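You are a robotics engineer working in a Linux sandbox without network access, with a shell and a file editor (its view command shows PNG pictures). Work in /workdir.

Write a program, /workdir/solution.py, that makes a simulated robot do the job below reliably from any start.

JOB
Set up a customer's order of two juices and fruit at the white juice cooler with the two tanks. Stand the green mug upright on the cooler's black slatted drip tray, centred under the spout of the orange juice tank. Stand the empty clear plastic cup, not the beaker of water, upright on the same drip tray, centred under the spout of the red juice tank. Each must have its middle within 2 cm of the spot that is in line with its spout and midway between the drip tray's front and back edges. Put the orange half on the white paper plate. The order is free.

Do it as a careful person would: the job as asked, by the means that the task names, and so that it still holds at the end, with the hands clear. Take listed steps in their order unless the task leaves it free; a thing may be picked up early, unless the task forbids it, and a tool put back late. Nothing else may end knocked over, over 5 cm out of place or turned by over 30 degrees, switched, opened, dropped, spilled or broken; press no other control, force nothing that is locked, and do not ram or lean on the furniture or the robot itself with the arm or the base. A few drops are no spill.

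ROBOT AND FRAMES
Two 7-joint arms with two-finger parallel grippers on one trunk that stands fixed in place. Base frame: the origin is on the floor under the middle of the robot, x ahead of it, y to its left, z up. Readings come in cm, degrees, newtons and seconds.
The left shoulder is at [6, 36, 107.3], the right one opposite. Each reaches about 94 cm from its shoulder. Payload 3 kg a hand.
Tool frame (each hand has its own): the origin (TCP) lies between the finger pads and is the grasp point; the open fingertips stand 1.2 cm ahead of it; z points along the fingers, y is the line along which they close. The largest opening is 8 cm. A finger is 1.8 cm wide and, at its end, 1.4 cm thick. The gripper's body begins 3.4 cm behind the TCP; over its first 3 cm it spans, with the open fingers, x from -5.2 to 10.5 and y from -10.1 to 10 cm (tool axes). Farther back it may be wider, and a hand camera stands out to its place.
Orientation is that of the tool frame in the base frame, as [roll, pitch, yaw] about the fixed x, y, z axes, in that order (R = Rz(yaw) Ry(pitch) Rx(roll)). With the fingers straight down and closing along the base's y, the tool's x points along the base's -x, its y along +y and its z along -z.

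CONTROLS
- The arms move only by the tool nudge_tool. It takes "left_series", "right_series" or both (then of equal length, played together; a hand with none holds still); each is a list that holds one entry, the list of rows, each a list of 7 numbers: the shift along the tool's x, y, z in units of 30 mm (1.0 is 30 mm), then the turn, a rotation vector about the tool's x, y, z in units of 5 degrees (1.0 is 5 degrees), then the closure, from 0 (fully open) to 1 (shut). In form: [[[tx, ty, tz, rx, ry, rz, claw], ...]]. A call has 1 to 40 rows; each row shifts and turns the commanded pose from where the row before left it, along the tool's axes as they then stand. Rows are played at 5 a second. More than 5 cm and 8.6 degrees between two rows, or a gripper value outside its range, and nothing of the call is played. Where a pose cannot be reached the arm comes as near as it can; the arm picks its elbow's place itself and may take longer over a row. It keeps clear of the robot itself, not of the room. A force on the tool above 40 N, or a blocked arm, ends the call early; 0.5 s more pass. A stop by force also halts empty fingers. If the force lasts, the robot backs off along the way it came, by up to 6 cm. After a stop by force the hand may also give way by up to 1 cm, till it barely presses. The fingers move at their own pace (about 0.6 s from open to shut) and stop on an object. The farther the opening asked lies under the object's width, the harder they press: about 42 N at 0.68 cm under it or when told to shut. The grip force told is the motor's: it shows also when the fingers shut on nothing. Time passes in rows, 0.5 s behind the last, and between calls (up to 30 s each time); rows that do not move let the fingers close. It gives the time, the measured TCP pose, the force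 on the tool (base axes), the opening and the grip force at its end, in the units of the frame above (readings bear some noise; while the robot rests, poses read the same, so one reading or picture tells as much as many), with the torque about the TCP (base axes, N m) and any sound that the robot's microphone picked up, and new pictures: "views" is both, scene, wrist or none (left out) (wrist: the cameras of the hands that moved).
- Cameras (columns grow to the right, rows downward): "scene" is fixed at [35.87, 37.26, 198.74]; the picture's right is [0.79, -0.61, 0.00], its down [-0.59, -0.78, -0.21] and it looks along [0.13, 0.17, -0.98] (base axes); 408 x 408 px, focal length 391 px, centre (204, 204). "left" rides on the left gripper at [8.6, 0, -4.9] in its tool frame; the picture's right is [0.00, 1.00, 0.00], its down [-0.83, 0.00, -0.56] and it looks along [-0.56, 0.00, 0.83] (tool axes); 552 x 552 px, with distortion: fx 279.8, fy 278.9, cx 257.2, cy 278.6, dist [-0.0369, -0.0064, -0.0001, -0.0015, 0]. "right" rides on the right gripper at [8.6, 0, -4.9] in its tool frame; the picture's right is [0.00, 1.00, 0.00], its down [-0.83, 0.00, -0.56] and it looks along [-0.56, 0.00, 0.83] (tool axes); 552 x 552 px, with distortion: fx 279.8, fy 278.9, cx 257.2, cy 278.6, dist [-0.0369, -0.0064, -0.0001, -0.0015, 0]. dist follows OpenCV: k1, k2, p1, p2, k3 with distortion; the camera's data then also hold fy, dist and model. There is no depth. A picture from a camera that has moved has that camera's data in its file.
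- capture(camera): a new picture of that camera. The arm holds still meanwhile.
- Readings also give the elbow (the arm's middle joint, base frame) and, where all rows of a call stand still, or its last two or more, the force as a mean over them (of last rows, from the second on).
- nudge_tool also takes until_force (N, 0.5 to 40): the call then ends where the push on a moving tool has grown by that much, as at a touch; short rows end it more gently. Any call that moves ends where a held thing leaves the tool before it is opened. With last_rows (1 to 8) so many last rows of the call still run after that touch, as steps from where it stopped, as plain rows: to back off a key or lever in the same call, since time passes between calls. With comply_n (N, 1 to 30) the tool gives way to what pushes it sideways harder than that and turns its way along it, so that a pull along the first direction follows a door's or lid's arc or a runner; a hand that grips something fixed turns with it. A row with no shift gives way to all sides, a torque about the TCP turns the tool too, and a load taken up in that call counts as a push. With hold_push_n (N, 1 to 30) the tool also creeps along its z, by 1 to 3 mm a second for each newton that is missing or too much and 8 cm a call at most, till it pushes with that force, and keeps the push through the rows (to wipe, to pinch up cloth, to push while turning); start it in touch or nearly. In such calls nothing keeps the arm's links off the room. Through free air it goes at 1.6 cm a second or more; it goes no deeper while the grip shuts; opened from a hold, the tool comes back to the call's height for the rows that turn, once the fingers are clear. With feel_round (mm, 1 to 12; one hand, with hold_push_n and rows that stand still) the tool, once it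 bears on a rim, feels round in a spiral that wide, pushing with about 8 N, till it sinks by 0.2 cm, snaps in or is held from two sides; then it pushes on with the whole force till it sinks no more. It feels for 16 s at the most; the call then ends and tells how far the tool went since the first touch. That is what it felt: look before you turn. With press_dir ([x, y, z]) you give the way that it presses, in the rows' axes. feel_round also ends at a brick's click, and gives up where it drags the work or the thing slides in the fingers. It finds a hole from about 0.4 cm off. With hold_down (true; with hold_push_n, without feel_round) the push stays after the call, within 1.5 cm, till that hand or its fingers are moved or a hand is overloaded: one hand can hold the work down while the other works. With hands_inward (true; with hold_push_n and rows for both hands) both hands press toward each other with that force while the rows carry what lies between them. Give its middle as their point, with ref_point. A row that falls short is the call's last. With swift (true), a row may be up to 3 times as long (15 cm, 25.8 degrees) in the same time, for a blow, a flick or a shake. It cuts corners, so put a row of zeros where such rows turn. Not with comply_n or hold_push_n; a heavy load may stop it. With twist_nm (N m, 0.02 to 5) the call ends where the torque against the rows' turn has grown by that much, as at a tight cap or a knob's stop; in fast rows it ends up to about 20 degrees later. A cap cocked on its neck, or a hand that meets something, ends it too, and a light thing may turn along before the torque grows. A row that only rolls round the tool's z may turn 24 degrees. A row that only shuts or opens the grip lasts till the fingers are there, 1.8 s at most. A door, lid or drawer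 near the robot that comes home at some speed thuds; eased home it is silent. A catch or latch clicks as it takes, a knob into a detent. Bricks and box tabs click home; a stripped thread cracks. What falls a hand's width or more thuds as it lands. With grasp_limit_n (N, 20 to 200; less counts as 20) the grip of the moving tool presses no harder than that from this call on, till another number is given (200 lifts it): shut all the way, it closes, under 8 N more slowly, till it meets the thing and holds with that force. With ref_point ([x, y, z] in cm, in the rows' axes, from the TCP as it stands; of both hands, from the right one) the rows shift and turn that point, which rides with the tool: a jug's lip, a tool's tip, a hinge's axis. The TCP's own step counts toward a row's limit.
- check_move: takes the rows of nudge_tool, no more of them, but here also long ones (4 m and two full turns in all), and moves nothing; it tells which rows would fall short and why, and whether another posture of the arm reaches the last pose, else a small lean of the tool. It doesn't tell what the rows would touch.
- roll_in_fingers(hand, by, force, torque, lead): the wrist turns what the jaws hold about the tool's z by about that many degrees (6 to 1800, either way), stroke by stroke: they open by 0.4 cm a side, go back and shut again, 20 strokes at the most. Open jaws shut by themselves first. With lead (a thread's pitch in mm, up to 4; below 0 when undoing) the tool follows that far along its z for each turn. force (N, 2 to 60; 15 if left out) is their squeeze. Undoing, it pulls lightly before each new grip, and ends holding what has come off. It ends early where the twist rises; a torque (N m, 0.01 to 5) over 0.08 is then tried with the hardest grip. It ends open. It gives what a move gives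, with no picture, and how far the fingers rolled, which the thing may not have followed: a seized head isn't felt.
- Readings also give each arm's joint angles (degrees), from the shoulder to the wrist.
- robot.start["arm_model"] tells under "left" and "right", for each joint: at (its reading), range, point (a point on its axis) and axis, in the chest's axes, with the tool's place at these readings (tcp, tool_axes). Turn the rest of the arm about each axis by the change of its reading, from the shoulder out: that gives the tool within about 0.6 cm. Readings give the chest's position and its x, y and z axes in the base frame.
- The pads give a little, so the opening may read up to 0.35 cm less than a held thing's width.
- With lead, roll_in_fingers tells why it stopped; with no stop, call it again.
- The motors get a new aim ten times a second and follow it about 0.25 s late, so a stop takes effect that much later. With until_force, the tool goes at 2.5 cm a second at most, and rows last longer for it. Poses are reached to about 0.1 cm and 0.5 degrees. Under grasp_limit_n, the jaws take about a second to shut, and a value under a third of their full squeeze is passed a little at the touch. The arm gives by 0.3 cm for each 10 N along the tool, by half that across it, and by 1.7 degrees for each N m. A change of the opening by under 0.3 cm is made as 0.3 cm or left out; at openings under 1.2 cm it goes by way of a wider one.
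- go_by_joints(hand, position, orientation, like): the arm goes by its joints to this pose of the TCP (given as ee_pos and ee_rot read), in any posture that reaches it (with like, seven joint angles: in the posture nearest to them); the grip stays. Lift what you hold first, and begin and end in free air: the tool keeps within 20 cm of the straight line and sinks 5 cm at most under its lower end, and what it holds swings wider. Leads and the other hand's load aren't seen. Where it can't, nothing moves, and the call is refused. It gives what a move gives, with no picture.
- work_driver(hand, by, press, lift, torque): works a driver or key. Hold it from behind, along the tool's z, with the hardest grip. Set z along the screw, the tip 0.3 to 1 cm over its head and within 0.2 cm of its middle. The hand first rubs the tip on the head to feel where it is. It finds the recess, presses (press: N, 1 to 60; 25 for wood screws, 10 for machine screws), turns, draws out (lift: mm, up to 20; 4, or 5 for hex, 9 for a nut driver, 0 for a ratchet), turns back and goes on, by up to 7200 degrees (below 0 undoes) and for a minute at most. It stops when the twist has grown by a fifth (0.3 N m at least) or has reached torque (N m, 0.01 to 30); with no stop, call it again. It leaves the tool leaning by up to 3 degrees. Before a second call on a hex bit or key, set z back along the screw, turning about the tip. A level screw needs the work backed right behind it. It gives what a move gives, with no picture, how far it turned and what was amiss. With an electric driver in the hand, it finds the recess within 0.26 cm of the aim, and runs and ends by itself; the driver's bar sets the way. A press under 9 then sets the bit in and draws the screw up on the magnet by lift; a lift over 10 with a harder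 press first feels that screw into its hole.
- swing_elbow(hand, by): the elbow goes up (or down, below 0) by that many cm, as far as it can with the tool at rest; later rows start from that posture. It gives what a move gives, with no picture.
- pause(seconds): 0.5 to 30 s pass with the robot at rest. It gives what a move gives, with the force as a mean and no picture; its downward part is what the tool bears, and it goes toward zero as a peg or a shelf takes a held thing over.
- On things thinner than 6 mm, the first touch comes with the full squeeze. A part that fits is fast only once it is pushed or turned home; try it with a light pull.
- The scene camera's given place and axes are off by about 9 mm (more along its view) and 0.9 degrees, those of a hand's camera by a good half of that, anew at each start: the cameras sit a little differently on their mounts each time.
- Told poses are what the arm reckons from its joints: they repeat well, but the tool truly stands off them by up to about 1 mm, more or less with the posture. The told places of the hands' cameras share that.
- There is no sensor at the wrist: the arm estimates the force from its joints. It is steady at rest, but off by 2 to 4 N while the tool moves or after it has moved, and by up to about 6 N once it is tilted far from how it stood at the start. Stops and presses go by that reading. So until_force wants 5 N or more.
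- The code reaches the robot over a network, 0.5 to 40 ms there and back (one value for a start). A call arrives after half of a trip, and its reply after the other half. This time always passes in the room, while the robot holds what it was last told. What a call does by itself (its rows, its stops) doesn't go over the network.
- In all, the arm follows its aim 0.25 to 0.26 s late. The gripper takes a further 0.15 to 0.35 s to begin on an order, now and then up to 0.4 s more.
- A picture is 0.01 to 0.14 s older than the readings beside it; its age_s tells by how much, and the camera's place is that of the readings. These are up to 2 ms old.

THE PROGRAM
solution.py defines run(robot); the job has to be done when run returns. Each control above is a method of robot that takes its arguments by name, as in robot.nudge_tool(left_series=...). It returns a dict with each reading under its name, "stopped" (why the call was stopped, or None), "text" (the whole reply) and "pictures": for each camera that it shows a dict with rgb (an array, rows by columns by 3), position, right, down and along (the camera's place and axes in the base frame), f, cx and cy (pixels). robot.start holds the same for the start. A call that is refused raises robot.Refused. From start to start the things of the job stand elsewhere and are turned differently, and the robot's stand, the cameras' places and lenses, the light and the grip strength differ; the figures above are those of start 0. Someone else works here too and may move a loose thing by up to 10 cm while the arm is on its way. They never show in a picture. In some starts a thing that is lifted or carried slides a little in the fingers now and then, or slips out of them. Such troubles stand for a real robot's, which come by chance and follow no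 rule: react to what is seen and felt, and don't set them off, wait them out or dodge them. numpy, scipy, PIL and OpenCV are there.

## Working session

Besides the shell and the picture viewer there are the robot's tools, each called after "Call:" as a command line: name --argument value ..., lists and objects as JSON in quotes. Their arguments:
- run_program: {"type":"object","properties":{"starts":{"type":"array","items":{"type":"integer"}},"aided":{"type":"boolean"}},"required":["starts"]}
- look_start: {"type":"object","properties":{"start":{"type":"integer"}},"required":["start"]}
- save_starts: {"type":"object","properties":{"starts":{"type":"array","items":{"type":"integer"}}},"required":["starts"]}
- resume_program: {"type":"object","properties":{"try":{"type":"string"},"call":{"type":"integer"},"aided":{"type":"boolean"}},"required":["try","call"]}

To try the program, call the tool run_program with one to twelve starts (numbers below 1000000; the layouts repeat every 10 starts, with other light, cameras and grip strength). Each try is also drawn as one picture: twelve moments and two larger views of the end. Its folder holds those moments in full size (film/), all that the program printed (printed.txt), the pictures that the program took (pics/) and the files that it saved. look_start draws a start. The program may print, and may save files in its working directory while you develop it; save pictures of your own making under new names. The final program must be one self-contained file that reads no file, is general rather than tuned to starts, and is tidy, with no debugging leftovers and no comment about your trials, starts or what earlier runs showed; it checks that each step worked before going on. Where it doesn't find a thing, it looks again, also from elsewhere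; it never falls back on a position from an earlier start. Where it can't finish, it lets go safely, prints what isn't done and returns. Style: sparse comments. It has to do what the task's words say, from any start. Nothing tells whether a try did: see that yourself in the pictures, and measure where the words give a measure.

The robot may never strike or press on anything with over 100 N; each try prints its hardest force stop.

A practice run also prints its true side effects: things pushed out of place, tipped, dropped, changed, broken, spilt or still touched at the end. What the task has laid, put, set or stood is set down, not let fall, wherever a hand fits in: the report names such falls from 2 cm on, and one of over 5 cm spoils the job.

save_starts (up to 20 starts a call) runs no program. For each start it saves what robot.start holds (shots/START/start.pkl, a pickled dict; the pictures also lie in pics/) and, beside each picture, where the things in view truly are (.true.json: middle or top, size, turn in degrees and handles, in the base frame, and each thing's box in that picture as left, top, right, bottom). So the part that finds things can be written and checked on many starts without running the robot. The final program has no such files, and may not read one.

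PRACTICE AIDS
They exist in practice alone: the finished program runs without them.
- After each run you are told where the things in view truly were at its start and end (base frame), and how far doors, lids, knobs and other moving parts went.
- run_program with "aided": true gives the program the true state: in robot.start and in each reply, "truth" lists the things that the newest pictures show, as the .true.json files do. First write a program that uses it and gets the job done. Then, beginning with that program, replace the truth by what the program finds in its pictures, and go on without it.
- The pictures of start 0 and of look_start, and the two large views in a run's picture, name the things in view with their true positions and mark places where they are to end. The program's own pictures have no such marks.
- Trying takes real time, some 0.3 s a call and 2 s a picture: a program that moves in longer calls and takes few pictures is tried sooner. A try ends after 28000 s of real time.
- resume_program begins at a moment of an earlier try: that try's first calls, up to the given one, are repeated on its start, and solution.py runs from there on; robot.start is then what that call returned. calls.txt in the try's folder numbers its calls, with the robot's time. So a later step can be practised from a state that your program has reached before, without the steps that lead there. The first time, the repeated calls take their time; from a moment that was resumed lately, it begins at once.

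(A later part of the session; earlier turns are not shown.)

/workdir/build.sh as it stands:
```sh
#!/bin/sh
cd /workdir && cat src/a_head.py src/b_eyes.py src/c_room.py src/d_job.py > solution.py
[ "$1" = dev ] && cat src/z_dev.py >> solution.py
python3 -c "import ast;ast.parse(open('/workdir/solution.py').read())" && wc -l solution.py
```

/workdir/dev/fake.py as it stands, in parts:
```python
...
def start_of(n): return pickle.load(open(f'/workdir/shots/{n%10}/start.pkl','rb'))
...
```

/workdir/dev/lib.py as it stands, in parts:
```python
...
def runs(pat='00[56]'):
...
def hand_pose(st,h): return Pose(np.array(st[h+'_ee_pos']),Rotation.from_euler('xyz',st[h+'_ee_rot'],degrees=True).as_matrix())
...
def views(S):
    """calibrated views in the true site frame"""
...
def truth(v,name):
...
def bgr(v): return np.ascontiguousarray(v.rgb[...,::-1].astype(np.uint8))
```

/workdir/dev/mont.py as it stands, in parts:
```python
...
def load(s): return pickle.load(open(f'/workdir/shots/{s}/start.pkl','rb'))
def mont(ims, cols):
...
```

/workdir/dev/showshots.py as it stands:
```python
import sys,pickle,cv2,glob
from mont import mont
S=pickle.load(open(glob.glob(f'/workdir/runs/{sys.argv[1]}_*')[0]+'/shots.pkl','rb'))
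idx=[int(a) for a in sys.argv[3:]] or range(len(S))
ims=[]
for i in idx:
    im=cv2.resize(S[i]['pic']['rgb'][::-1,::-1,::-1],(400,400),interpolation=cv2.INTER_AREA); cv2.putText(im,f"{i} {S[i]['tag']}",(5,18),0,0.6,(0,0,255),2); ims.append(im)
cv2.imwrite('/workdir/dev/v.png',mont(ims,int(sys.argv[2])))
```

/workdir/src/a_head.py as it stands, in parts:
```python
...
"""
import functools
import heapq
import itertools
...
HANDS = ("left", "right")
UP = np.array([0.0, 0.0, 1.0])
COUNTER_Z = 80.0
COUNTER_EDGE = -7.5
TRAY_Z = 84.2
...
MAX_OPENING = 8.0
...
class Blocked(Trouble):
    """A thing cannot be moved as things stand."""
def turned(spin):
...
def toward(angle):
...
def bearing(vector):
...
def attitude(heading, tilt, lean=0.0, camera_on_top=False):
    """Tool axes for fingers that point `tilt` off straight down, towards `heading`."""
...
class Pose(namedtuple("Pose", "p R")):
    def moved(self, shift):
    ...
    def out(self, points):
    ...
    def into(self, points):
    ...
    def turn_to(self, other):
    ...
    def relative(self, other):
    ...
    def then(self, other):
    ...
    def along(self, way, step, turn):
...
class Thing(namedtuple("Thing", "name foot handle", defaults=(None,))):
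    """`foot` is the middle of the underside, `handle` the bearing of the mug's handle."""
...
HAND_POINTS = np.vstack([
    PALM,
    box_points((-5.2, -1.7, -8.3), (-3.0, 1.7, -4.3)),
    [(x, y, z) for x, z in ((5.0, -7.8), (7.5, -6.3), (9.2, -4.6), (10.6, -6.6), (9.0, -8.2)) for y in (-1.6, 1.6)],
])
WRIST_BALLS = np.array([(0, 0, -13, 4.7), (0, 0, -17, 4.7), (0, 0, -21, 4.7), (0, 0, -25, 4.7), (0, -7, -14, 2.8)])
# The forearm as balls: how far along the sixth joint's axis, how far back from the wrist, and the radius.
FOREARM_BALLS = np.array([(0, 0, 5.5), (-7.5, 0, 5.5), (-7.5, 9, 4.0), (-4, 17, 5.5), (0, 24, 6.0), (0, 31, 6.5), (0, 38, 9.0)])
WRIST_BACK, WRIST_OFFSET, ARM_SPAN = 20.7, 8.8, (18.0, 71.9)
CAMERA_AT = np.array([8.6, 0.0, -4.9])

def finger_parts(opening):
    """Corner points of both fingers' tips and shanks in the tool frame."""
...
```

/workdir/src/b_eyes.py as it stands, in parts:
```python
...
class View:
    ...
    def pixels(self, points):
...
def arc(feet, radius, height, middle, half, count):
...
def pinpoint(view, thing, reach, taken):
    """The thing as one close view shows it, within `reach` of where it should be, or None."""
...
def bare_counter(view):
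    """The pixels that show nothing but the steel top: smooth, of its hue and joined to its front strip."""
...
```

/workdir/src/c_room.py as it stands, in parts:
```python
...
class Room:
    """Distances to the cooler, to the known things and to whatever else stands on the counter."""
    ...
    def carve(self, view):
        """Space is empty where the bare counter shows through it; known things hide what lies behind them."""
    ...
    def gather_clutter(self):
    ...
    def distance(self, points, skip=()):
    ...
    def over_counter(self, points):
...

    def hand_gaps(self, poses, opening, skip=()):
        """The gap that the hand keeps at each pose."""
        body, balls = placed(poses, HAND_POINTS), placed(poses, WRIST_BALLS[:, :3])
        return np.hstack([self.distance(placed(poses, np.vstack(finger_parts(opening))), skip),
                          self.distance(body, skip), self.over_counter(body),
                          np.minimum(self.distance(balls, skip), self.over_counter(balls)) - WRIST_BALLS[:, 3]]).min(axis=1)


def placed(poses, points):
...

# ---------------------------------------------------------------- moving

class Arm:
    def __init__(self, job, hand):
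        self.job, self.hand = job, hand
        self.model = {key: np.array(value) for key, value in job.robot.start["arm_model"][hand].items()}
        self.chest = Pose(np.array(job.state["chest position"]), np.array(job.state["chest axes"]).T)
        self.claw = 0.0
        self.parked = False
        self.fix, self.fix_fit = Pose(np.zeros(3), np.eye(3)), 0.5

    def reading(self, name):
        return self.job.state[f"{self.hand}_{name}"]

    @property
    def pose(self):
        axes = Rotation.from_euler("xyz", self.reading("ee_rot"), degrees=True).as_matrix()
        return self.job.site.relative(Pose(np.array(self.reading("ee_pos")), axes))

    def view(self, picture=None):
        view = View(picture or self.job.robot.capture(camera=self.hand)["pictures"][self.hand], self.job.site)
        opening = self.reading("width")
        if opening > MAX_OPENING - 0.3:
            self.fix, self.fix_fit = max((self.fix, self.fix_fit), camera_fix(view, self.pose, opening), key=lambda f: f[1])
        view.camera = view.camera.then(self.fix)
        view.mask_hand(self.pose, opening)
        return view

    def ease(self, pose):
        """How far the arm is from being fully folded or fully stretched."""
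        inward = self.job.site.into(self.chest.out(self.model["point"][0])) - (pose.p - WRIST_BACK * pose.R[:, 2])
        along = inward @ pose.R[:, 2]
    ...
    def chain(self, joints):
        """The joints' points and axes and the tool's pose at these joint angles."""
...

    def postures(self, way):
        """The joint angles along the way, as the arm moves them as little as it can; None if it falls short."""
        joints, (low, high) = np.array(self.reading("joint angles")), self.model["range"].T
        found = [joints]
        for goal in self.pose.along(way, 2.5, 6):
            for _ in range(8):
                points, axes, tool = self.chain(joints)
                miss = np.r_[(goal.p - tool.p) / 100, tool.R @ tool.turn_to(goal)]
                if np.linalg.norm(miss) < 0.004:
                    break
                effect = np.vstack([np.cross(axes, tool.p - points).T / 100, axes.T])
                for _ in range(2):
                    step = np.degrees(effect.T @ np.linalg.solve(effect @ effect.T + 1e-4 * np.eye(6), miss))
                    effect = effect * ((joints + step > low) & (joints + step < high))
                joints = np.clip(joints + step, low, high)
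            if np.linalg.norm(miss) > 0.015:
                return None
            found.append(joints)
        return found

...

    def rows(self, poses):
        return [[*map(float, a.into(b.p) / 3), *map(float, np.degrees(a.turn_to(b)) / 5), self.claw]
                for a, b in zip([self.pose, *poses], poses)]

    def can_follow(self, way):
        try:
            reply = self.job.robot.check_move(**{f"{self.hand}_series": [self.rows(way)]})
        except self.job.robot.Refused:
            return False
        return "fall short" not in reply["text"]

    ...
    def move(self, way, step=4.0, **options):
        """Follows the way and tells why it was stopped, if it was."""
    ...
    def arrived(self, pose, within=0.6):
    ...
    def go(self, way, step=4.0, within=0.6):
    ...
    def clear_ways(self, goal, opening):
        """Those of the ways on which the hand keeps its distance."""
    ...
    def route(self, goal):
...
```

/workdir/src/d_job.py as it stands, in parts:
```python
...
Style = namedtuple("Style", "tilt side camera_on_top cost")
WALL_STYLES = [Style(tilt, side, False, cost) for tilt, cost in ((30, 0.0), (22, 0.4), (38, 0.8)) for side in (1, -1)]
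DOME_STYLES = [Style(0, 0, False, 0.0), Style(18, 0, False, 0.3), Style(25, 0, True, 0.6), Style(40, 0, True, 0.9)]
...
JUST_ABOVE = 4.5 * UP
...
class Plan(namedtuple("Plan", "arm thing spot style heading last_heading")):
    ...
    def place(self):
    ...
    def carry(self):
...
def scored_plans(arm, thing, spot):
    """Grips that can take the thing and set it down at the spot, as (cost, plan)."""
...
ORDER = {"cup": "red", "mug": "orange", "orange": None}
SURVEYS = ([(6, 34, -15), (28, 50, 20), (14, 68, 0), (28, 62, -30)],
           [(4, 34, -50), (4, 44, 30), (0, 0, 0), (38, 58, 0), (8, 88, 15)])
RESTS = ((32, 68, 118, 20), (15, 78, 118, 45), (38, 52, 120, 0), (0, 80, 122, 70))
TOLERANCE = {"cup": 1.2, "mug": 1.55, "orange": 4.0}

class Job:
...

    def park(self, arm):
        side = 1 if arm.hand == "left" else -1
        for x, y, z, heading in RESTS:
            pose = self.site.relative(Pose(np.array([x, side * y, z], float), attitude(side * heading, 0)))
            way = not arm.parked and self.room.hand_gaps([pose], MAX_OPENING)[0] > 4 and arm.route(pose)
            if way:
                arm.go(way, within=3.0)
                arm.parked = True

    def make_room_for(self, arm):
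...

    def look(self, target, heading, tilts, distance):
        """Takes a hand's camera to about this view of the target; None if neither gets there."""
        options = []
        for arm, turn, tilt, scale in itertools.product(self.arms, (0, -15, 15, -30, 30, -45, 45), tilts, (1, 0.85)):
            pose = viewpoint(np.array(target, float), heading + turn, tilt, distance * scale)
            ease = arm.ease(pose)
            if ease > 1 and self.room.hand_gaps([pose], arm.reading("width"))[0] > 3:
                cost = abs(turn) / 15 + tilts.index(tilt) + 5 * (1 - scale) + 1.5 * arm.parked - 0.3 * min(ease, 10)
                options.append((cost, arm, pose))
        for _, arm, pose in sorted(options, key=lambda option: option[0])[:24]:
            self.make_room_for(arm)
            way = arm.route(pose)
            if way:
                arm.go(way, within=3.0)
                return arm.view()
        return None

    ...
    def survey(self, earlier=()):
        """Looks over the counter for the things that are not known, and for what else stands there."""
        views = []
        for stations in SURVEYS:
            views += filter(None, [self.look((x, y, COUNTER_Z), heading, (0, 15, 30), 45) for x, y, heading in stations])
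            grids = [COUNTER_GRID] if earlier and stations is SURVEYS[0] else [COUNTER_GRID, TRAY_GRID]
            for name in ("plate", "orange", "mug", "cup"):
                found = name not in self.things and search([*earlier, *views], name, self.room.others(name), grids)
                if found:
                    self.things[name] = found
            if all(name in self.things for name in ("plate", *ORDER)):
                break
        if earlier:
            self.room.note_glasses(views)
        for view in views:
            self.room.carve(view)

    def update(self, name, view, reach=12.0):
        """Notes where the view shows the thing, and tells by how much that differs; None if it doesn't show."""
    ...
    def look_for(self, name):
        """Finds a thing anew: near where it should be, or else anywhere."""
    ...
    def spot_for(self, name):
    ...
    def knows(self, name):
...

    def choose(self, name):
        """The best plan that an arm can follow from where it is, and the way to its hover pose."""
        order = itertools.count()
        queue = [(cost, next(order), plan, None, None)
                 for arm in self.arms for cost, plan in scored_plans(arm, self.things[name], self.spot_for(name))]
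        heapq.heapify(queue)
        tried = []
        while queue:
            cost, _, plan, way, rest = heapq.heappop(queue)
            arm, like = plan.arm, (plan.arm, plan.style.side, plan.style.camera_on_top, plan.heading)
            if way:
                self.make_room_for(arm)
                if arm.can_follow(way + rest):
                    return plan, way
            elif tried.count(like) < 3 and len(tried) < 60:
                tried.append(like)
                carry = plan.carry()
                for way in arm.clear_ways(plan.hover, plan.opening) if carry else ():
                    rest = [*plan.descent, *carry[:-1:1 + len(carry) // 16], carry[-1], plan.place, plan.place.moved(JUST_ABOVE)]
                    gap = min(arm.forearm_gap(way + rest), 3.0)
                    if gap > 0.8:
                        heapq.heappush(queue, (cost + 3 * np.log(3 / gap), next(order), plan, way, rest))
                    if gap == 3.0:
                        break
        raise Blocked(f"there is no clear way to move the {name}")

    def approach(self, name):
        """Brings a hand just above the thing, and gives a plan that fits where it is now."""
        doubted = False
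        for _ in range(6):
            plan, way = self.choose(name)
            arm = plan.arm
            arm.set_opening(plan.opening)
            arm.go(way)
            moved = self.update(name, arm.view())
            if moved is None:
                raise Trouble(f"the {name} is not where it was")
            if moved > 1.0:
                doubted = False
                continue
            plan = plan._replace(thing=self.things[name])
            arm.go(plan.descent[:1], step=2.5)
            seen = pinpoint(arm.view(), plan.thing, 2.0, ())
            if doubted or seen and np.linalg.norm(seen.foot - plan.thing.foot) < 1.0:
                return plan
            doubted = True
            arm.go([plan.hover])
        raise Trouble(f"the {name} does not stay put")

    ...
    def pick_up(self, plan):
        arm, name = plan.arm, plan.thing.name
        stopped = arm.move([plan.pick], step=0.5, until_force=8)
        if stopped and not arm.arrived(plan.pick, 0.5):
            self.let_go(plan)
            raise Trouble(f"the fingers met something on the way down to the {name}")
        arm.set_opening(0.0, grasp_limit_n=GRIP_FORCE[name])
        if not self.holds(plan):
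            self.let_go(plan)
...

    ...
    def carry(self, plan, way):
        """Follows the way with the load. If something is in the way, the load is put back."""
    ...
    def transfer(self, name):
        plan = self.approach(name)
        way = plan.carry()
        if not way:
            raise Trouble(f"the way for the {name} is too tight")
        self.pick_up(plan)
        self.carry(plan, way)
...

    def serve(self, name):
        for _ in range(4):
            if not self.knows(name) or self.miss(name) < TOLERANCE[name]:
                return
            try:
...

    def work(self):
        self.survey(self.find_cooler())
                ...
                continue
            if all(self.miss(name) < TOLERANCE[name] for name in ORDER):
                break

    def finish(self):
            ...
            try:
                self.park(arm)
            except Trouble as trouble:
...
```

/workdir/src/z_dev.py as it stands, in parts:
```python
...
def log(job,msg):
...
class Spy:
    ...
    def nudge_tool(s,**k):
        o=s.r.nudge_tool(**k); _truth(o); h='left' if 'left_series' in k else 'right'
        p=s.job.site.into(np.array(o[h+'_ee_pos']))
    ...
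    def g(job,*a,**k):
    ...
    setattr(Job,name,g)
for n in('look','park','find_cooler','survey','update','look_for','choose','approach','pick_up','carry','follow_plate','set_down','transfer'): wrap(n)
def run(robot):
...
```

```bash
cd /workdir && cat > solution.py <<'EOF'
def run(robot):
    for like,pos,rot in (([-45,-10,0,120,0,70,-30],[32,-68,118],[180,0,160]),([-134,-17,136,127,-95,-25,82],[40,-30,112],[180,-38,-150]),([-45,-10,0,120,0,70,-30],[40,-30,112],[180,-38,-150]),([-134,-17,136,127,-95,-25,82],[40,-30,112],[180,-38,-150]),([-45,-10,0,120,0,70,-30],[32,-68,118],[180,0,160]),([90,40,-120,120,60,70,-30],[32,-68,118],[180,0,160]),([-45,-10,0,120,0,70,-30],[32,-68,118],[180,0,160])):
        try:
            o=robot.go_by_joints(hand='right',position=pos,orientation=rot,like=like)
            print(o['time_s'],o['right_ee_pos'],o['right_joint angles'],o['right_elbow'],o['stopped'],o['text'][:110].replace('\n',' '))
        except robot.Refused as e: print('refused',e)
EOF
```

```text
(no output)
```

Call:
run_program --starts '[41]' --aided true

```text
start 41: the program ran to its end; ended at 21 s after 7 calls; force stops 0; side effects: none; picture: runs/008_start41/film.png
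truly, at the start (base frame, cm): mug middle [57.0, 23.4, 84.7], turned -90.0 degrees; left juice cooler drip tray top [61.5, -22.0, 84.2], turned -90.0 degrees; clear drink cup middle [59.1, -0.7, 84.8], turned -81.0 degrees; right juice cooler drip tray top [61.5, -42.0, 84.2], turned -90.0 degrees; orange half middle [91.9, 34.5, 81.7], turned -134.0 degrees; paper plate middle [79.9, 15.7, 80.9], turned -12.0 degrees; left juice cooler paddle middle [65.5, -22.0, 103.6], turned to -0.0 degrees (shut 0.0, open 22.0); right juice cooler paddle middle [65.5, -42.0, 103.6], turned to -0.0 degrees (shut 0.0, open 22.0); teaspoon middle [86.0, -2.0, 80.7], turned -180.0 degrees; kettle switch middle [92.3, 3.3, 83.8], turned to 0.0 degrees (shut 0.0, open 14.0)
truly, at the end (base frame, cm): mug middle [57.0, 23.4, 84.7], turned -90.0 degrees; left juice cooler drip tray top [61.5, -22.0, 84.2], turned -90.0 degrees; clear drink cup middle [59.1, -0.7, 84.8], turned -81.0 degrees; right juice cooler drip tray top [61.5, -42.0, 84.2], turned -90.0 degrees; orange half middle [91.9, 34.5, 81.7], turned -134.0 degrees; paper plate middle [79.9, 15.7, 80.9], turned -12.0 degrees; teaspoon middle [86.0, -2.0, 80.7], turned -180.0 degrees; kettle switch middle [92.3, 3.3, 83.8], turned to 0.0 degrees (shut 0.0, open 14.0); right juice cooler paddle middle [65.5, -42.0, 103.6], turned to -0.0 degrees (shut 0.0, open 22.0)
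truly, parts that move: left juice cooler paddle turns from 0 (shut) to 22 (open) degrees: -0 at the start, -0 to -0 on the way, -0 at the end; right juice cooler paddle turns from 0 (shut) to 22 (open) degrees: -0 at the start, -0 to -0 on the way, -0 at the end; kettle switch turns from 0 (shut) to 14 (open) degrees: 0 at the start, 0 to 0 on the way, 0 at the end
3.0 [31.97, -67.98, 118.0] [-54.8, -26.9, 3.2, 129.7, 1.7, 77.1, -32.3] [2.41, -30.11, 139.2] None time_s: 3.0 left_ee_pos: [59.03, 23.02, 104.64] left_ee_rot: [180.0, 0.0, 180.0] left_ft_force: [0.5, 0.9, -0.
4.7 [39.97, -30.0, 111.97] [-21.1, -16.2, 33.9, 124.9, -4.4, 104.3, -20.9] [5.59, -30.9, 139.61] None time_s: 4.7 left_ee_pos: [59.02, 23.06, 104.63] left_ee_rot: [180.0, 0.0, 180.0] left_ft_force: [0.4, 1.2, -0.
5.5 [39.98, -30.02, 111.99] [-18.6, -15.6, 31.4, 124.8, -4.5, 104.5, -20.4] [5.7, -31.39, 139.59] None time_s: 5.5 left_ee_pos: [59.02, 23.02, 104.63] left_ee_rot: [180.0, 0.0, 180.0] left_ft_force: [-0.1, 1.1, -0
6.3 [39.98, -30.01, 111.97] [-18.6, -15.6, 31.5, 124.8, -4.5, 104.5, -20.4] [5.7, -31.39, 139.59] None time_s: 6.3 left_ee_pos: [59.03, 23.02, 104.64] left_ee_rot: [180.0, 0.0, 180.0] left_ft_force: [-0.2, 1.0, -0
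8.9 [32.1, -67.96, 118.0] [-54.6, -26.8, 3.2, 129.7, 1.5, 76.9, -32.1] [2.39, -30.1, 139.2] None time_s: 8.9 left_ee_pos: [59.03, 23.03, 104.64] left_ee_rot: [180.0, 0.0, 180.0] left_ft_force: [-0.9, 1.2, -0
14.8 [32.02, -68.03, 118.0] [77.2, 37.2, -139.8, 128.4, 22.9, 82.5, -52.2] [14.3, -23.51, 136.31] None time_s: 14.8 left_ee_pos: [59.04, 23.01, 104.64] left_ee_rot: [180.0, 0.0, 180.0] left_ft_force: [-0.1, -0.5, 
20.8 [31.97, -67.96, 117.97] [-49.2, -26.7, -1.3, 129.6, -0.7, 77.3, -30.2] [1.38, -31.01, 139.22] None time_s: 20.8 left_ee_pos: [59.04, 23.03, 104.65] left_ee_rot: [180.0, 0.0, 180.0] left_ft_force: [-0.1, -0.3,
```

```bash
cd /workdir && python3 - <<'EOF'
p='src/a_head.py'; s=open(p).read()
s=s.replace('''# The forearm as balls''','''HAND_BALLS = np.array([(0, 0, -2, 5.0), (0, -7, -6.5, 4.5), (0, 7, -6.5, 4.5), (7.5, 0, -6.5, 4.0), (0, 0, -12, 6.0)])
# The forearm as balls''')
s=s.replace('''CAMERA_AT = ''','''EASY_POSTURE = np.array([-45.0, -10, 0, 120, 0, 70, -30])
CAMERA_AT = ''')
open(p,'w').write(s)

p='src/c_room.py'; s=open(p).read()
old=s[s.index("    def postures(self, way):"):s.index("    def rows(self, poses):")]
new='''    def solve(self, joints, goal, rounds=8):
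        """The joint angles for the goal that lie nearest to these, or None."""
        low, high = self.model["range"].T
        for _ in range(rounds):
            points, axes, tool = self.chain(joints)
            miss = np.r_[(goal.p - tool.p) / 100, tool.R @ tool.turn_to(goal)]
            if np.linalg.norm(miss) < 0.004:
                break
            effect = np.vstack([np.cross(axes, tool.p - points).T / 100, axes.T])
            for _ in range(2):
                step = np.degrees(effect.T @ np.linalg.solve(effect @ effect.T + 1e-4 * np.eye(6), miss))
                effect = effect * ((joints + step > low) & (joints + step < high))
            joints = np.clip(joints + np.clip(step, -20, 20), low, high)
        return joints if np.linalg.norm(miss) < 0.015 else None

    def postures(self, way):
        """The joint angles along the way, as the arm moves them as little as it can; None if it falls short."""
        found = [self.joints]
        for goal in self.pose.along(way, 2.5, 6):
            found.append(self.solve(found[-1], goal))
            if found[-1] is None:
                return None
        return found

    def balls(self, joints):
        """The forearm and then the hand as balls: x, y, z and radius."""
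        points, axes, tool = self.chain(joints)
        back = axes[4] * np.sign(axes[4] @ (points[3] - points[5]))
        middles = np.vstack([points[5] + FOREARM_BALLS[:, :2] @ (axes[5], back), tool.out(HAND_BALLS[:, :3])])
        return np.c_[middles, np.r_[FOREARM_BALLS[:, 2], HAND_BALLS[:, 3]]]

    def forearm_gap(self, way):
        postures = self.postures(way)
        if postures is None:
            return -np.inf
        return after_getaway(self.job.room.ball_gaps(np.array([self.balls(joints)[:len(FOREARM_BALLS)] for joints in postures])))

    def gap_to_other(self, postures):
        own, other = np.array([self.balls(joints) for joints in postures])[:, :, None], self.other.balls(self.other.joints)
        return after_getaway((np.linalg.norm(own[..., :3] - other[:, :3], axis=-1) - own[..., 3] - other[:, 3]).min(axis=(1, 2)))

'''
s=s.replace(old,new)
s=s.replace('''    def can_follow(self, way):
        try:''','''    def can_follow(self, way):
        postures = self.postures(way)
        if postures is None or self.gap_to_other(postures) < 5:
            return False
        try:''')
s=s.replace('''    def hand_gaps(self, poses, opening, skip=()):
        """The gap that the hand keeps at each pose."""
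        body, balls = placed(poses, HAND_POINTS), placed(poses, WRIST_BALLS[:, :3])
        return np.hstack([self.distance(placed(poses, np.vstack(finger_parts(opening))), skip),
                          self.distance(body, skip), self.over_counter(body),
                          np.minimum(self.distance(balls, skip), self.over_counter(balls)) - WRIST_BALLS[:, 3]]).min(axis=1)
''','''    def ball_gaps(self, balls):
        return (np.minimum(self.distance(balls[..., :3]), self.over_counter(balls[..., :3])) - balls[..., 3]).min(axis=-1)

    def hand_gaps(self, poses, opening, skip=()):
        """The gap that the hand keeps at each pose."""
        body, wrist = placed(poses, HAND_POINTS), placed(poses, WRIST_BALLS[:, :3])
        return np.hstack([self.distance(placed(poses, np.vstack(finger_parts(opening))), skip),
                          self.distance(body, skip), self.over_counter(body),
                          np.minimum(self.distance(wrist, skip), self.over_counter(wrist)) - WRIST_BALLS[:, 3]]).min(axis=1)
''')
s=s.replace('''# ---------------------------------------------------------------- moving
''','''def after_getaway(gaps):
    """The least of these gaps; getting away from a tight start doesn't count."""
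    return gaps[np.argmax(np.append(np.diff(gaps) < -0.05, True)):].min()


# ---------------------------------------------------------------- moving
''')
s=s.replace('''    @property
    def pose(self):''','''    @property
    def other(self):
        return self.job.arms[1 - HANDS.index(self.hand)]

    @property
    def joints(self):
        return np.array(self.reading("joint angles"))

    @property
    def pose(self):''')
s+='''
    def unwind(self, goal):
        """Goes by its joints to an easy posture at the goal, if there is room for that."""
        easy = self.solve(EASY_POSTURE, goal, 40)
        if easy is None or self.arrived(goal, 3.0) and np.abs(easy - self.joints).max() < 25:
            return
        postures = np.linspace(self.joints, easy, 30)
        if min(self.job.room.ball_gaps(np.array([self.balls(joints) for joints in postures])).min(), self.gap_to_other(postures)) < 6:
            return
        goal = self.job.site.then(goal)
        with contextlib.suppress(self.job.robot.Refused):
            self.job.state = self.job.robot.go_by_joints(
                hand=self.hand, position=goal.p.tolist(), like=easy.tolist(),
                orientation=Rotation.from_matrix(goal.R).as_euler("xyz", degrees=True).tolist())

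    def park(self):
        """Draws back to the robot's side; a twisted arm backs away from the counter until it can unwind."""
        side = 1 if self.hand == "left" else -1
        rests = [self.job.site.relative(Pose(np.array([x, side * y, z]), attitude(side * heading, 0))) for x, y, z, heading in RESTS]
        rests = [rest for rest in rests if self.job.room.hand_gaps([rest], MAX_OPENING)[0] > 8]
        for _ in range(4):
            if self.parked or not rests:
                return
            way = next(filter(None, map(self.route, rests)), None)
            if way:
                self.go(way, within=3.0)
            rest = way[-1] if way else rests[0]
            self.unwind(rest)
            self.parked = self.arrived(rest, 3.0)
            if not self.parked:
                self.back_away()

    def back_away(self):
        shifts = ((-9, 0, 3), (-7, 0, 7), (-7, 6, 3), (-7, -6, 3), (0, 0, 8), (-9, 0, -3))
        way = next(filter(None, (self.route(self.pose.moved(shift)) for shift in shifts)), None)
        if way:
            self.go(way, within=3.0)
'''
s=s.replace('''# ---------------------------------------------------------------- moving

''','''# ---------------------------------------------------------------- moving

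RESTS = ((32, 68, 118, 20), (15, 78, 118, 45), (38, 52, 120, 0), (0, 80, 122, 70))


''')
open(p,'w').write(s)
p='src/a_head.py'; s=open(p).read()
s=s.replace("import functools\n","import contextlib\nimport functools\n"); open(p,'w').write(s)

p='src/d_job.py'; s=open(p).read()
s=s.replace("RESTS = ((32, 68, 118, 20), (15, 78, 118, 45), (38, 52, 120, 0), (0, 80, 122, 70))\n","")
s=s.replace(s[s.index("    def park(self, arm):"):s.index("    def look(self, target")],"")
s=s.replace("self.make_room_for(arm)","arm.other.park()")
s=s.replace("self.park(arm)","arm.park()")
s=s.replace('''        raise Blocked(f"there is no clear way to move the {name}")
''','''        if all(arm.parked for arm in self.arms) or not afresh:
            raise Blocked(f"there is no clear way to move the {name}")
        for arm in self.arms:
            arm.park()
        return self.choose(name, afresh=False)
''').replace("def choose(self, name):","def choose(self, name, afresh=True):")
s=s.replace('''carry[-1], plan.place, plan.place.moved(JUST_ABOVE)]''','''carry[-1], *plan.leaving]''')
s=s.replace('''    @property
    def opening(self):''','''    @property
    def leaving(self):
        return [self.place, self.place.moved(JUST_ABOVE), self.place.moved(JUST_ABOVE + (-8, 0, 2))]

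    @property
    def opening(self):''')
s=s.replace('''            if moved > 1.0:
''','''            if self.served(name):
                return None
            if moved > 1.0:
''')
s=s.replace('''gives a plan that fits where it is now."""''','''gives a plan that fits where it is now; None if it needn't move."""''')
s=s.replace('''        plan = self.approach(name)
        way = plan.carry()''','''        plan = self.approach(name)
        if not plan:
            return
        way = plan.carry()''')
s=s.replace('''    def choose(self''','''    def served(self, name):
        return self.miss(name) < TOLERANCE[name]

    def choose(self''',1)
s=s.replace("if not self.knows(name) or self.miss(name) < TOLERANCE[name]:","if not self.knows(name) or self.served(name):")
s=s.replace('''                for name in ("plate", "orange", "mug", "cup"):
                    self.look_for(name)
''','''                self.confirm(("plate", "orange"), 0.0, (10, 25, 0))
                self.confirm(("mug", "cup"), 4.0, (30, 20, 40))
''')
s=s.replace("if all(self.miss(name) < TOLERANCE[name] for name in ORDER):","if all(map(self.served, ORDER)):")
s=s.replace('''    def work(self):''','''    def confirm(self, names, tilts):
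        """Checks in one view that these things still are where they were seen last."""
        feet = [self.things[name].foot for name in names if name in self.things]
        view = feet and self.look(np.mean(feet, axis=0) + 3 * UP, 0, tilts, 32)
        for name in names:
            seen = view and name in self.things and pinpoint(view, self.things[name], 3.0, ())
            if not seen or np.linalg.norm(seen.foot - self.things[name].foot) > 1.0:
                self.look_for(name)

    def work(self):''').replace('"orange"), 0.0, (10','"orange"), (10').replace('"cup"), 4.0, (30','"cup"), (30')
open(p,'w').write(s)

p='src/z_dev.py'; s=open(p).read()
s=s.replace("for n in('look','park',","for n in('look','confirm',").replace("def run(robot):","""def _unw(s,**k):
    o=s.r.go_by_joints(**k); log(s.job,f"      UNWIND {k['hand']} {s.job.state[k['hand']+'_joint angles']} -> {o[k['hand']+'_joint angles']} {o['stopped'] or ''}"); return o
def _chk(s,**k):
    o=s.r.check_move(**k)
    if 'fall short' in o['text']: log(s.job,f"      check {list(k)[0][:5]} {len(list(k.values())[0][0])} rows: {o['text'][:150]}")
    return o
Spy.go_by_joints=_unw; Spy.check_move=_chk
def run(robot):""")
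open(p,'w').write(s)
EOF
cd dev && cat >> fake.py <<'EOF'

import lib
class FakeView:
    free=1
    def beside(s,*a): return 1
class Sim:
    Refused=Refused
    def __init__(s,layout,rng,shake=10,verbose=False):
        s.start=start_of(layout); s.state={k:v for k,v in s.start.items() if k not in('pictures',)}; s.rng=rng; s.v=verbose
        e,f,h,th,site,gl=pickle.load(open('/workdir/dev/rooms.pkl','rb'))[layout]
        s.world={k:Thing(*v) for k,v in th.items()}; s.held=None; s.rows=0; s.unw=0; s.worst=9; s.notes=[]
        job=s.job=Job(s); job.state=s.state; job.site=Pose(*site); R=job.room; R.spouts={'orange':10.,'red':-10.}
        s.R=Room(); s.R.empty,s.R.filled,s.R.hidden=e,f,h; s.R.gather_clutter(); s.R.glasses=[Thing(*g) for g in gl]; s.R.things=s.world; s.R.spouts=R.spouts
        s.shake=shake; s.victim=rng.choice(['cup','mug','orange','plate']) if shake else None
        def survey(earlier=()):
            for x,y,hd in SURVEYS[0]:
                if not job.look((x,y,COUNTER_Z),hd,(0,15,30),45): s.notes.append(f'no view {x,y}')
            R.empty,R.filled,R.hidden=e,f,h; R.gather_clutter(); R.glasses=s.R.glasses; R.things.update(s.world)
        job.survey=survey
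        job.find_cooler=lambda: job.look((2,0,96),0,(30,20,40),38) or s.notes.append('no front')
        for a in job.arms: a.view=lambda picture=None: FakeView()
        def pp(view,thing,reach,taken):
            if thing.name==s.victim: s.victim=None; s.move_thing(thing.name)
            t=s.world[thing.name]; return t if np.abs(t.foot-thing.foot)[:2].max()<=reach else None
        lib.pinpoint=pp
    def move_thing(s,n):
        for _ in range(200):
            t=s.world[n]; t=t._replace(foot=t.foot+s.rng.uniform(4,s.shake)*toward(s.rng.uniform(0,360)))
            if t.foot[0]>COUNTER_EDGE+2.5+(4 if n=='plate' else 0) and s.R.distance(t.points()+0.5*UP,[n]).min()>0.8 and t.foot[1]>23: s.world[n]=t; s.notes.append(f'moved {n} {t.foot[:2].round(0)}'); return
    def check_move(s,**k): return {'text':'ok'}
    def put(s,arm,pose,q):
        P=s.job.site.then(pose); h=arm.hand; s.state=dict(s.state)
        s.state.update({h+'_ee_pos':P.p.tolist(),h+'_ee_rot':Rotation.from_matrix(P.R).as_euler('xyz',degrees=True).tolist(),h+'_joint angles':list(q),'stopped':None})
    def go_by_joints(s,hand,position,orientation,like):
        arm=s.job.arms[HANDS.index(hand)]; s.unw+=1
        if not arm.arrived(s.job.site.relative(Pose(np.array(position),Rotation.from_euler('xyz',orientation,degrees=True).as_matrix())),3): s.notes.append('far unwind')
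        s.put(arm,s.job.site.relative(Pose(np.array(position),Rotation.from_euler('xyz',orientation,degrees=True).as_matrix())),like); return s.state
    def nudge_tool(s,**k):
        h='left' if 'left_series' in k else 'right'; arm=s.job.arms[HANDS.index(h)]; pose,q=arm.pose,arm.joints
        for r in k[h+'_series'][0]:
            s.rows+=1; nxt=pose.then(Pose(np.array(r[:3])*3,turned(np.radians(np.array(r[3:6])*5))))
            if 'until_force' in k and s.held and nxt.out(s.held[1])[2]<s.floor(nxt.out(s.held[1])): break
            q2=arm.solve(q,nxt,12)
            if q2 is None: s.notes.append('FELL SHORT'); break
            pose,q=nxt,q2
        s.put(arm,pose,q); w=8*(1-r[6])
        if w<0.1 and not s.held:
            n=min(ORDER,key=lambda n:np.linalg.norm(s.world[n].foot-pose.p)); t=s.world[n]
            s.held=(n,pose.into(t.foot),None if t.handle is None else pose.R.T@toward(t.handle))
        if s.held:
            n,o,hd=s.held; s.world[n]=Thing(n,pose.out(o),None if hd is None else bearing(pose.R@hd))
            if w>0.1:
                f=s.world[n].foot; f[2]=TRAY_Z if f[1]<19 else COUNTER_Z; s.held=None
            else: w=6.1 if n=='orange' else .5
        s.state[h+'_width']=w; return s.state
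    def floor(s,p): return (TRAY_Z if p[1]<19 else COUNTER_Z)-0.2
EOF
cat > t23.py <<'EOF'
from fake import *
import io,contextlib
for seed in range(int(sys.argv[1]),int(sys.argv[2])):
    t=time.time(); sim=Sim(seed%10,np.random.default_rng(seed),10 if seed>=10 else 0); job=sim.job; plans=[]
    pu=job.pick_up
    def pick(plan): plans.append(f"{plan.arm.hand[0]}{plan.thing.name[0]}{plan.style.tilt}/{plan.style.side:+d}{'T'*plan.style.camera_on_top}/{plan.heading:.0f}>{plan.last_heading:.0f}"); pu(plan)
    job.pick_up=pick; out=io.StringIO()
    with contextlib.redirect_stdout(out):
        try: job.work()
        except Trouble as e: print('giving up',e)
        job.finish()
    lines=[l for l in out.getvalue().splitlines() if not l.startswith('Done')]
    print(seed,*plans,f"rows {sim.rows} unw {sim.unw} {time.time()-t:.0f}s",'' if all(a.parked for a in job.arms) else 'UNPARKED',*sim.notes,*dict.fromkeys(lines),flush=True)
EOF
export OMP_NUM_THREADS=1; (python3 t23.py 0 5 > /tmp/a.txt 2>&1 &); python3 t23.py 5 10; sleep 15; cat /tmp/a.txt
```

```text
5 rc30/+1/15>15 lm30/+1/15>15 rows 559 unw 5 5s  Putting off the orange: there is no clear way to move the orange. Not done: the orange is not on the plate.
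6 rc30/-1/-75>-15 lm30/+1/30>30 lo18/+0/0>0 rows 433 unw 5 4s 
7 rc30/-1/-60>-15 lm30/+1/30>30 lo0/+0/30>30 rows 424 unw 3 4s 
8 rc30/-1/0>-15 lm30/+1/15>15 lo0/+0/15>0 rows 428 unw 4 4s 
9 rc30/+1/-15>15 lm30/+1/30>30 lo25/+0T/30>0 rows 441 unw 5 4s 
0 lc30/+1/0>15 lm30/+1/15>15 lo0/+0/15>0 rows 367 unw 2 3s 
1 rc30/+1/15>15 lm30/+1/15>15 lo25/+0T/15>0 rows 460 unw 4 3s 
2 lc30/+1/15>15 lm30/+1/30>30 lo0/+0/15>0 rows 372 unw 1 3s 
3 rc30/+1/15>15 lm30/+1/0>15 lo25/+0T/-15>-15 rows 473 unw 4 3s 
4 rc30/+1/0>15 lm30/-1/-75>-45 lo25/+0T/-30>-30 rows 455 unw 3 4s 
```

```bash
cd /workdir/dev && export OMP_NUM_THREADS=1; cat > t24.py <<'EOF'
from fake import *
import io,contextlib,collections
seed=int(sys.argv[1]); name=sys.argv[2]
sim=Sim(seed%10,np.random.default_rng(seed),10 if seed>=10 else 0); job=sim.job
with contextlib.redirect_stdout(io.StringIO()): job.work(); job.finish()
print({k:(t.foot.round(1),t.handle) for k,t in job.things.items()},[g.foot for g in job.room.glasses], job.site.into(np.zeros(3)))
th=job.things[name]
for arm in job.arms:
    P=sorted(scored_plans(arm,th,job.spot_for(name)),key=lambda e:e[0]); print(arm.hand,len(P),'plans'); seen=set()
    for c,p in P:
        k=(p.style,p.heading)
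        if k in seen or len(seen)>9: continue
        seen.add(k); carry=p.carry(); ways=list(arm.clear_ways(p.hover,p.opening))
        print('  ',round(c,1),tuple(p.style[:3]),p.heading,p.last_heading,'carry',bool(carry),'ways',[(round(arm.forearm_gap(w),1),round(arm.forearm_gap(w+p.descent),1), carry and round(arm.forearm_gap(w+p.descent+carry+p.leaving),1)) for w in ways])
    if len(P)<5:
      for st in DOME_STYLES if name=='orange' else WALL_STYLES:
        r=[]
        for h in np.arange(-90.,91,15):
            p=Plan(arm,th,job.spot_for(name),st,h,h); r.append(f"{min(arm.ease(p.pick),arm.ease(p.hover)):.0f}/{job.room.hand_gaps([p.hover,*p.descent],p.opening,[name]).min():.1f}")
        print('  ',tuple(st[:3]),*r)
EOF
python3 t24.py 5 orange;  (python3 t23.py 10 60 > /tmp/a.txt 2>&1 &); python3 t23.py 60 110 > /tmp/b.txt; sleep 20; cat /tmp/a.txt /tmp/b.txt | grep -E "Not done|UNPARK|SHORT|far unw|no view|no front|Error|again|over" | cut -c1-250
```

```text
{'plate': (array([ 8.1, 75. , 80. ]), None), 'orange': (array([38.9, 55.4, 80. ]), None), 'mug': (array([ 0.1, 10.9, 84.2]), np.float64(-95.0)), 'cup': (array([ -0. , -10. ,  84.2]), None)} [array([44.9, 69. , 80. ]), array([33.7, 82.2, 80. ]), array([ 1.3, 96.6, 80. ])] [-56.5  27.    0. ]
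left 0 plans
   (0, 0, False) -9/1.3 -9/1.3 -9/1.4 -9/-0.4 -9/-0.6 -9/-1.4 -9/-1.9 -9/-2.9 -9/-2.2 -9/-1.1 -9/-0.4 -9/-0.4 -9/-0.6
   (18, 0, False) -9/0.6 -7/2.6 -6/0.2 -5/-0.2 -4/-0.1 -4/-0.5 -4/-1.6 -4/-2.3 -5/-2.6 -6/-2.7 -7/-3.0 -8/-3.7 -11/-4.0
   (25, 0, True) -9/-0.1 -7/0.4 -5/-0.7 -4/-0.2 -3/-0.1 -2/-0.2 -2/-0.5 -2/-0.5 -3/-0.6 -4/-2.5 -6/-4.5 -8/-5.1 -11/-5.2
   (40, 0, True) -10/-2.0 -6/-2.4 -3/-1.9 -1/-0.2 -0/0.1 0/-0.2 1/-0.2 0/-0.6 -1/-0.5 -3/-3.0 -5/-4.5 -8/-4.7 -13/-4.7
right 0 plans
   (0, 0, False) -30/1.3 -30/1.3 -30/1.4 -30/-0.4 -30/-0.6 -30/-1.4 -30/-1.9 -30/-2.9 -30/-2.2 -30/-1.1 -30/-0.4 -30/-0.4 -30/-0.6
   (18, 0, False) -36/0.6 -34/2.6 -31/0.2 -29/-0.2 -27/-0.1 -26/-0.5 -25/-1.6 -24/-2.3 -24/-2.6 -24/-2.7 -24/-3.0 -25/-3.7 -26/-4.0
   (25, 0, True) -38/-0.1 -35/0.4 -32/-0.7 -29/-0.2 -27/-0.1 -25/-0.2 -23/-0.5 -23/-0.5 -22/-0.6 -22/-2.5 -23/-4.5 -24/-5.1 -25/-5.2
   (40, 0, True) -43/-2.0 -38/-2.4 -33/-1.9 -29/-0.2 -25/0.1 -23/-0.2 -21/-0.2 -20/-0.6 -20/-0.5 -20/-3.0 -20/-4.5 -21/-4.7 -23/-4.7
15 rc30/+1/15>15 lm30/+1/15>15 rows 531 unw 7 5s  moved plate [ 3. 82.] Putting off the orange: there is no clear way to move the orange. Not done: the orange is not on the plate.
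25 rc30/+1/15>15 lm30/+1/15>15 rows 564 unw 5 4s  moved orange [40. 59.] Putting off the orange: there is no clear way to move the orange. Not done: the orange is not on the plate.
35 rc30/-1/-45>-15 lm30/+1/15>15 rows 591 unw 6 7s  moved cup [ 7. 31.] Putting off the orange: there is no clear way to move the orange. Not done: the orange is not on the plate.
41 rc30/+1/15>15 lm30/+1/15>15 rows 631 unw 6 6s  moved orange [36. 59.] Putting off the orange: there is no clear way to move the orange. Not done: the orange is not on the plate.
43 rc30/+1/15>15 lm30/+1/0>15 rows 595 unw 9 6s  moved orange [23. 44.] Putting off the orange: there is no clear way to move the orange. Not done: the orange is not on the plate.
45 rc30/+1/15>15 lm30/+1/15>15 rows 552 unw 5 6s  moved plate [ 9. 68.] Putting off the orange: there is no clear way to move the orange. Not done: the orange is not on the plate.
55 rc30/+1/15>15 lm30/+1/15>15 rows 531 unw 7 6s  moved plate [ 3. 75.] Putting off the orange: there is no clear way to move the orange. Not done: the orange is not on the plate.
64 rc30/+1/0>15 lm30/-1/-75>-45 rows 615 unw 7 7s  moved orange [39. 58.] Putting off the orange: there is no clear way to move the orange. Not done: the orange is not on the plate.
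65 rc30/+1/30>15 lm30/+1/15>15 rows 567 unw 5 6s  moved cup [-2. 32.] Putting off the orange: there is no clear way to move the orange. Not done: the orange is not on the plate.
91 rc30/+1/15>15 lm30/+1/15>15 rows 623 unw 6 6s  moved orange [34. 58.] Putting off the orange: there is no clear way to move the orange. Not done: the orange is not on the plate.
95 rc30/+1/15>15 lm30/+1/15>15 rows 573 unw 5 7s  moved mug [ 5. 51.] Putting off the orange: there is no clear way to move the orange. Not done: the orange is not on the plate.
104 rc30/+1/0>15 lm30/-1/-75>-45 lo18/+0/0>0 rows 518 unw 3 9s  moved orange [34. 63.] FELL SHORT FELL SHORT FELL SHORT FELL SHORT Starting over: the left hand did not get there (out of reach).
105 rc30/+1/15>15 lm30/+1/15>15 rows 572 unw 5 7s  moved mug [12. 47.] Putting off the orange: there is no clear way to move the orange. Not done: the orange is not on the plate.
```

```bash
cd /workdir/dev && grep -n -i "orange" ../runs/005_start25/printed.txt | cut -c1-260 | head -12; python3 - <<'EOF'
from lib import *
name,S=next(runs('005'))
for i,s in enumerate(S):
    if 'orange' in s['tag']: 
        F=Pose(*s['site']); h=F.relative(hand_pose(s['st'],s['cam'])); print(i,s['tag'],h.p,h.R[:,2],h.R[:,1],s['st'][s['cam']+'_joint angles'],F.into(np.array(s['truth']['orange half']['centre'])))
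EOF
python3 showshots.py 005 3 6 8 21 22
```

```text
28:[90/229] plan orange left Style(tilt=40, side=0, camera_on_top=True, cost=0.9) -15.0 -15.0 score 3.38 of 18 ok True
29:[101/252]    true orange foot [38.2 55.6 80. ] h None tilt 0
31:[107/267]    true orange foot [38.2 55.7 80. ] h None tilt 0
34:[112/285]    true orange foot [ 7.8 74.7 82.8] h None tilt 1
36:[118/301]    true orange foot [ 8.  74.7 80.4] h None tilt 0
21 hover orange [31.83 57.47 92.37] [ 0.62 -0.16 -0.77] [-0.26 -0.97 -0.  ] [153.6, -55.9, -143.5, 81.5, -49.0, 15.5, -165.0] [38.2 55.6 81.7]
22 gripped orange [38.16 55.66 81.77] [ 0.62 -0.17 -0.76] [-0.26 -0.97  0.  ] [163.6, -86.4, -132.9, 43.5, -56.7, 24.9, -175.5] [38.2 55.7 81.7]
23 held orange [ 7.73 74.73 84.55] [ 0.62 -0.16 -0.77] [-0.26 -0.97 -0.  ] [107.7, -49.9, -131.5, 118.8, -112.8, 2.0, -126.4] [ 7.8 74.7 84.5]
24 released orange [ 7.82 74.71 86.66] [ 0.62 -0.17 -0.76] [-0.26 -0.97  0.  ] [108.3, -45.7, -132.3, 120.4, -106.5, -0.7, -129.7] [ 8.  74.7 82.1]
25 check orange [  6.21  74.7  103.76] [-0. -0. -1.] [-0.01  1.   -0.  ] [112.9, -13.2, -121.5, 114.3, -13.0, 59.5, -2.2] [ 8.  74.7 82.1]
26 check orange [ -3.08  74.79 100.4 ] [ 0.51 -0.   -0.86] [ 0.01  1.   -0.  ] [125.2, 15.7, -134.5, 150.3, 57.9, 17.9, -60.1] [ 8.  74.7 82.1]
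```

View /workdir/dev/v.png

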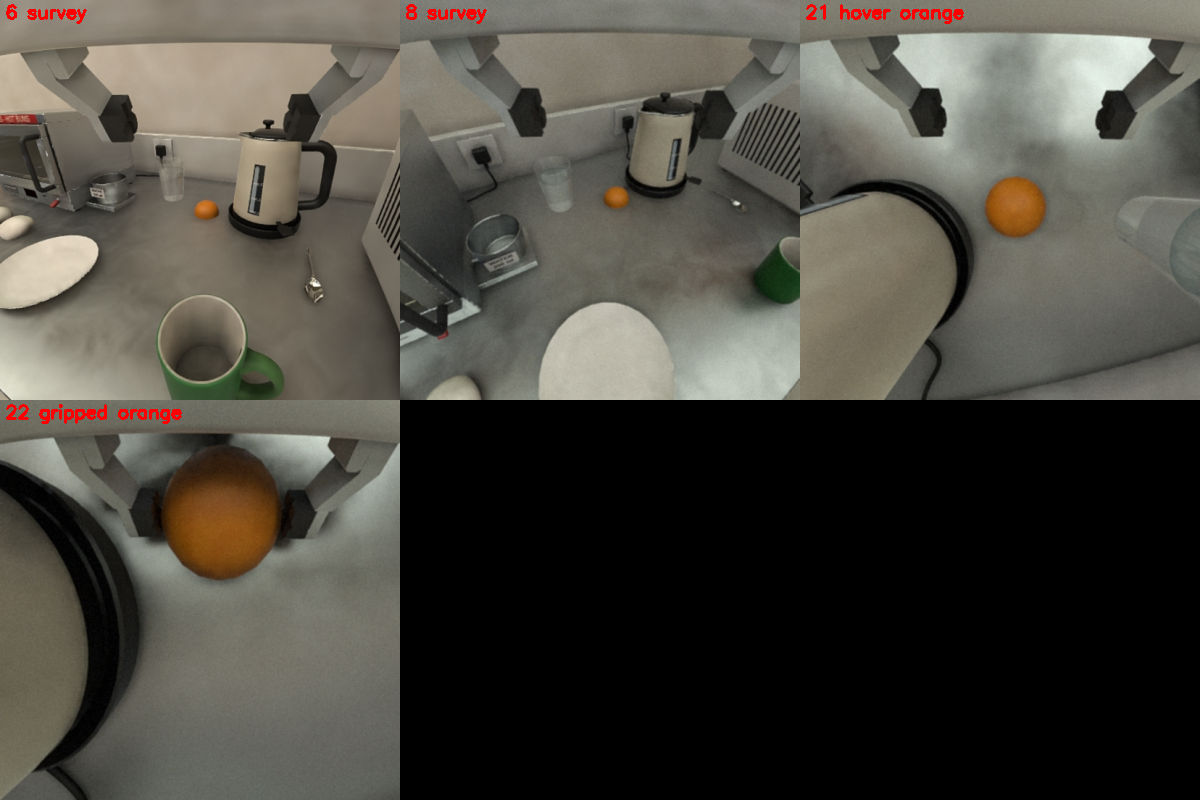

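```bash
cd /workdir/dev && cat > t25.py <<'EOF'
from fake import *
name,S=next(runs('005')); V=views(S)
sim=Sim(5,np.random.default_rng(0),0); job=sim.job; job.survey(); R=job.room; arm=job.arms[0]
R.things['orange']=th=truth(V[21],'orange'); R.things.pop('mug'); R.things.pop('cup')
def table():
    for t in (33,40,46):
        r=[]
        for h in np.arange(-45.,16,7.5):
            p=Plan(arm,th,job.spot_for('orange'),Style(t,0,True,0),h,h); g=R.glasses; R.glasses=[]
            a=R.hand_gaps([p.hover,*p.descent],8,['orange']).min(); R.glasses=g; c=R.clutter; R.clutter=spatial.cKDTree(np.zeros((0,3)))
            b=R.distance(placed([p.hover,*p.descent],HAND_POINTS),['orange']).min(); R.clutter=c
            r.append(f"{h:.0f}:{arm.ease(p.pick):.1f}/{a:.1f}/{b:.1f}")
        print(t,*r)
def top():
    im=np.zeros((50,64),np.float32)
    for p in R.clutter.data: i,j=int(round((63-p[0])/1.5)),int(round((115.5-p[1])/1.5)); im[i,j]=max(im[i,j],p[2]-79)
    return cv2.resize(cv2.applyColorMap(np.clip(im*9,0,255).astype(np.uint8),cv2.COLORMAP_JET),(552,552),interpolation=0)
table(); a=top(); R.carve(V[21]); table()
v=V[21]; im=bgr(v); im[...,2]=np.maximum(im[...,2],bare_counter(v)*200)
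for r,z in((9,80),(7.5,85),(7,95)):
    for p in v.pixels(arc(np.array([[40.5,40.8,0]]),r,z,0.,180,40))[0]: cv2.circle(im,tuple(p.astype(int)),2,(0,255,0),-1)
for r,z in((2.83,80),(3.9,92)):
    for p in v.pixels(arc(np.array([[43.7,69,0]]),r,z,0.,180,30))[0]: cv2.circle(im,tuple(p.astype(int)),2,(255,0,0),-1)
cv2.imwrite('v.png',mont([a,top(),im],3))
EOF
python3 t25.py
```

```text
33 -45:-1.6/2.0/0.1 -38:-0.9/1.1/0.6 -30:-0.4/0.1/0.9 -22:-0.0/-0.2/1.0 -15:0.2/-0.6/1.6 -8:0.3/-0.2/2.5 0:0.3/-0.6/3.7 8:0.2/-0.6/4.9 15:-0.1/-0.6/6.2
40 -45:-0.7/1.6/0.1 -38:0.0/1.5/0.6 -30:0.6/0.3/0.9 -22:0.9/0.2/1.2 -15:1.1/-0.0/1.9 -8:1.2/-0.2/2.9 0:1.2/-0.3/4.1 8:1.1/-0.5/5.4 15:0.8/-0.4/6.7
46 -45:-0.2/0.9/0.1 -38:0.6/0.9/0.6 -30:1.1/0.6/0.9 -22:1.4/-0.1/1.3 -15:1.6/-0.2/2.2 -8:1.7/-0.1/3.3 0:1.6/-0.1/4.5 8:1.6/-0.2/5.8 15:1.4/-0.6/7.1
33 -45:-1.6/2.0/0.1 -38:-0.9/1.1/0.6 -30:-0.4/0.1/0.9 -22:-0.0/-0.2/1.0 -15:0.2/-0.6/1.6 -8:0.3/-0.2/2.5 0:0.3/-0.6/3.7 8:0.2/-0.6/4.9 15:-0.1/-0.6/6.2
40 -45:-0.7/1.6/0.1 -38:0.0/1.5/0.6 -30:0.6/0.3/0.9 -22:0.9/0.2/1.2 -15:1.1/-0.0/1.9 -8:1.2/-0.2/2.9 0:1.2/-0.3/4.1 8:1.1/-0.5/5.4 15:0.8/-0.4/6.7
46 -45:-0.2/0.9/0.1 -38:0.6/0.9/0.6 -30:1.1/0.6/0.9 -22:1.4/-0.1/1.3 -15:1.6/-0.2/2.2 -8:1.7/-0.1/3.3 0:1.6/-0.1/4.5 8:1.6/-0.1/5.8 15:1.4/-0.2/7.1
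```

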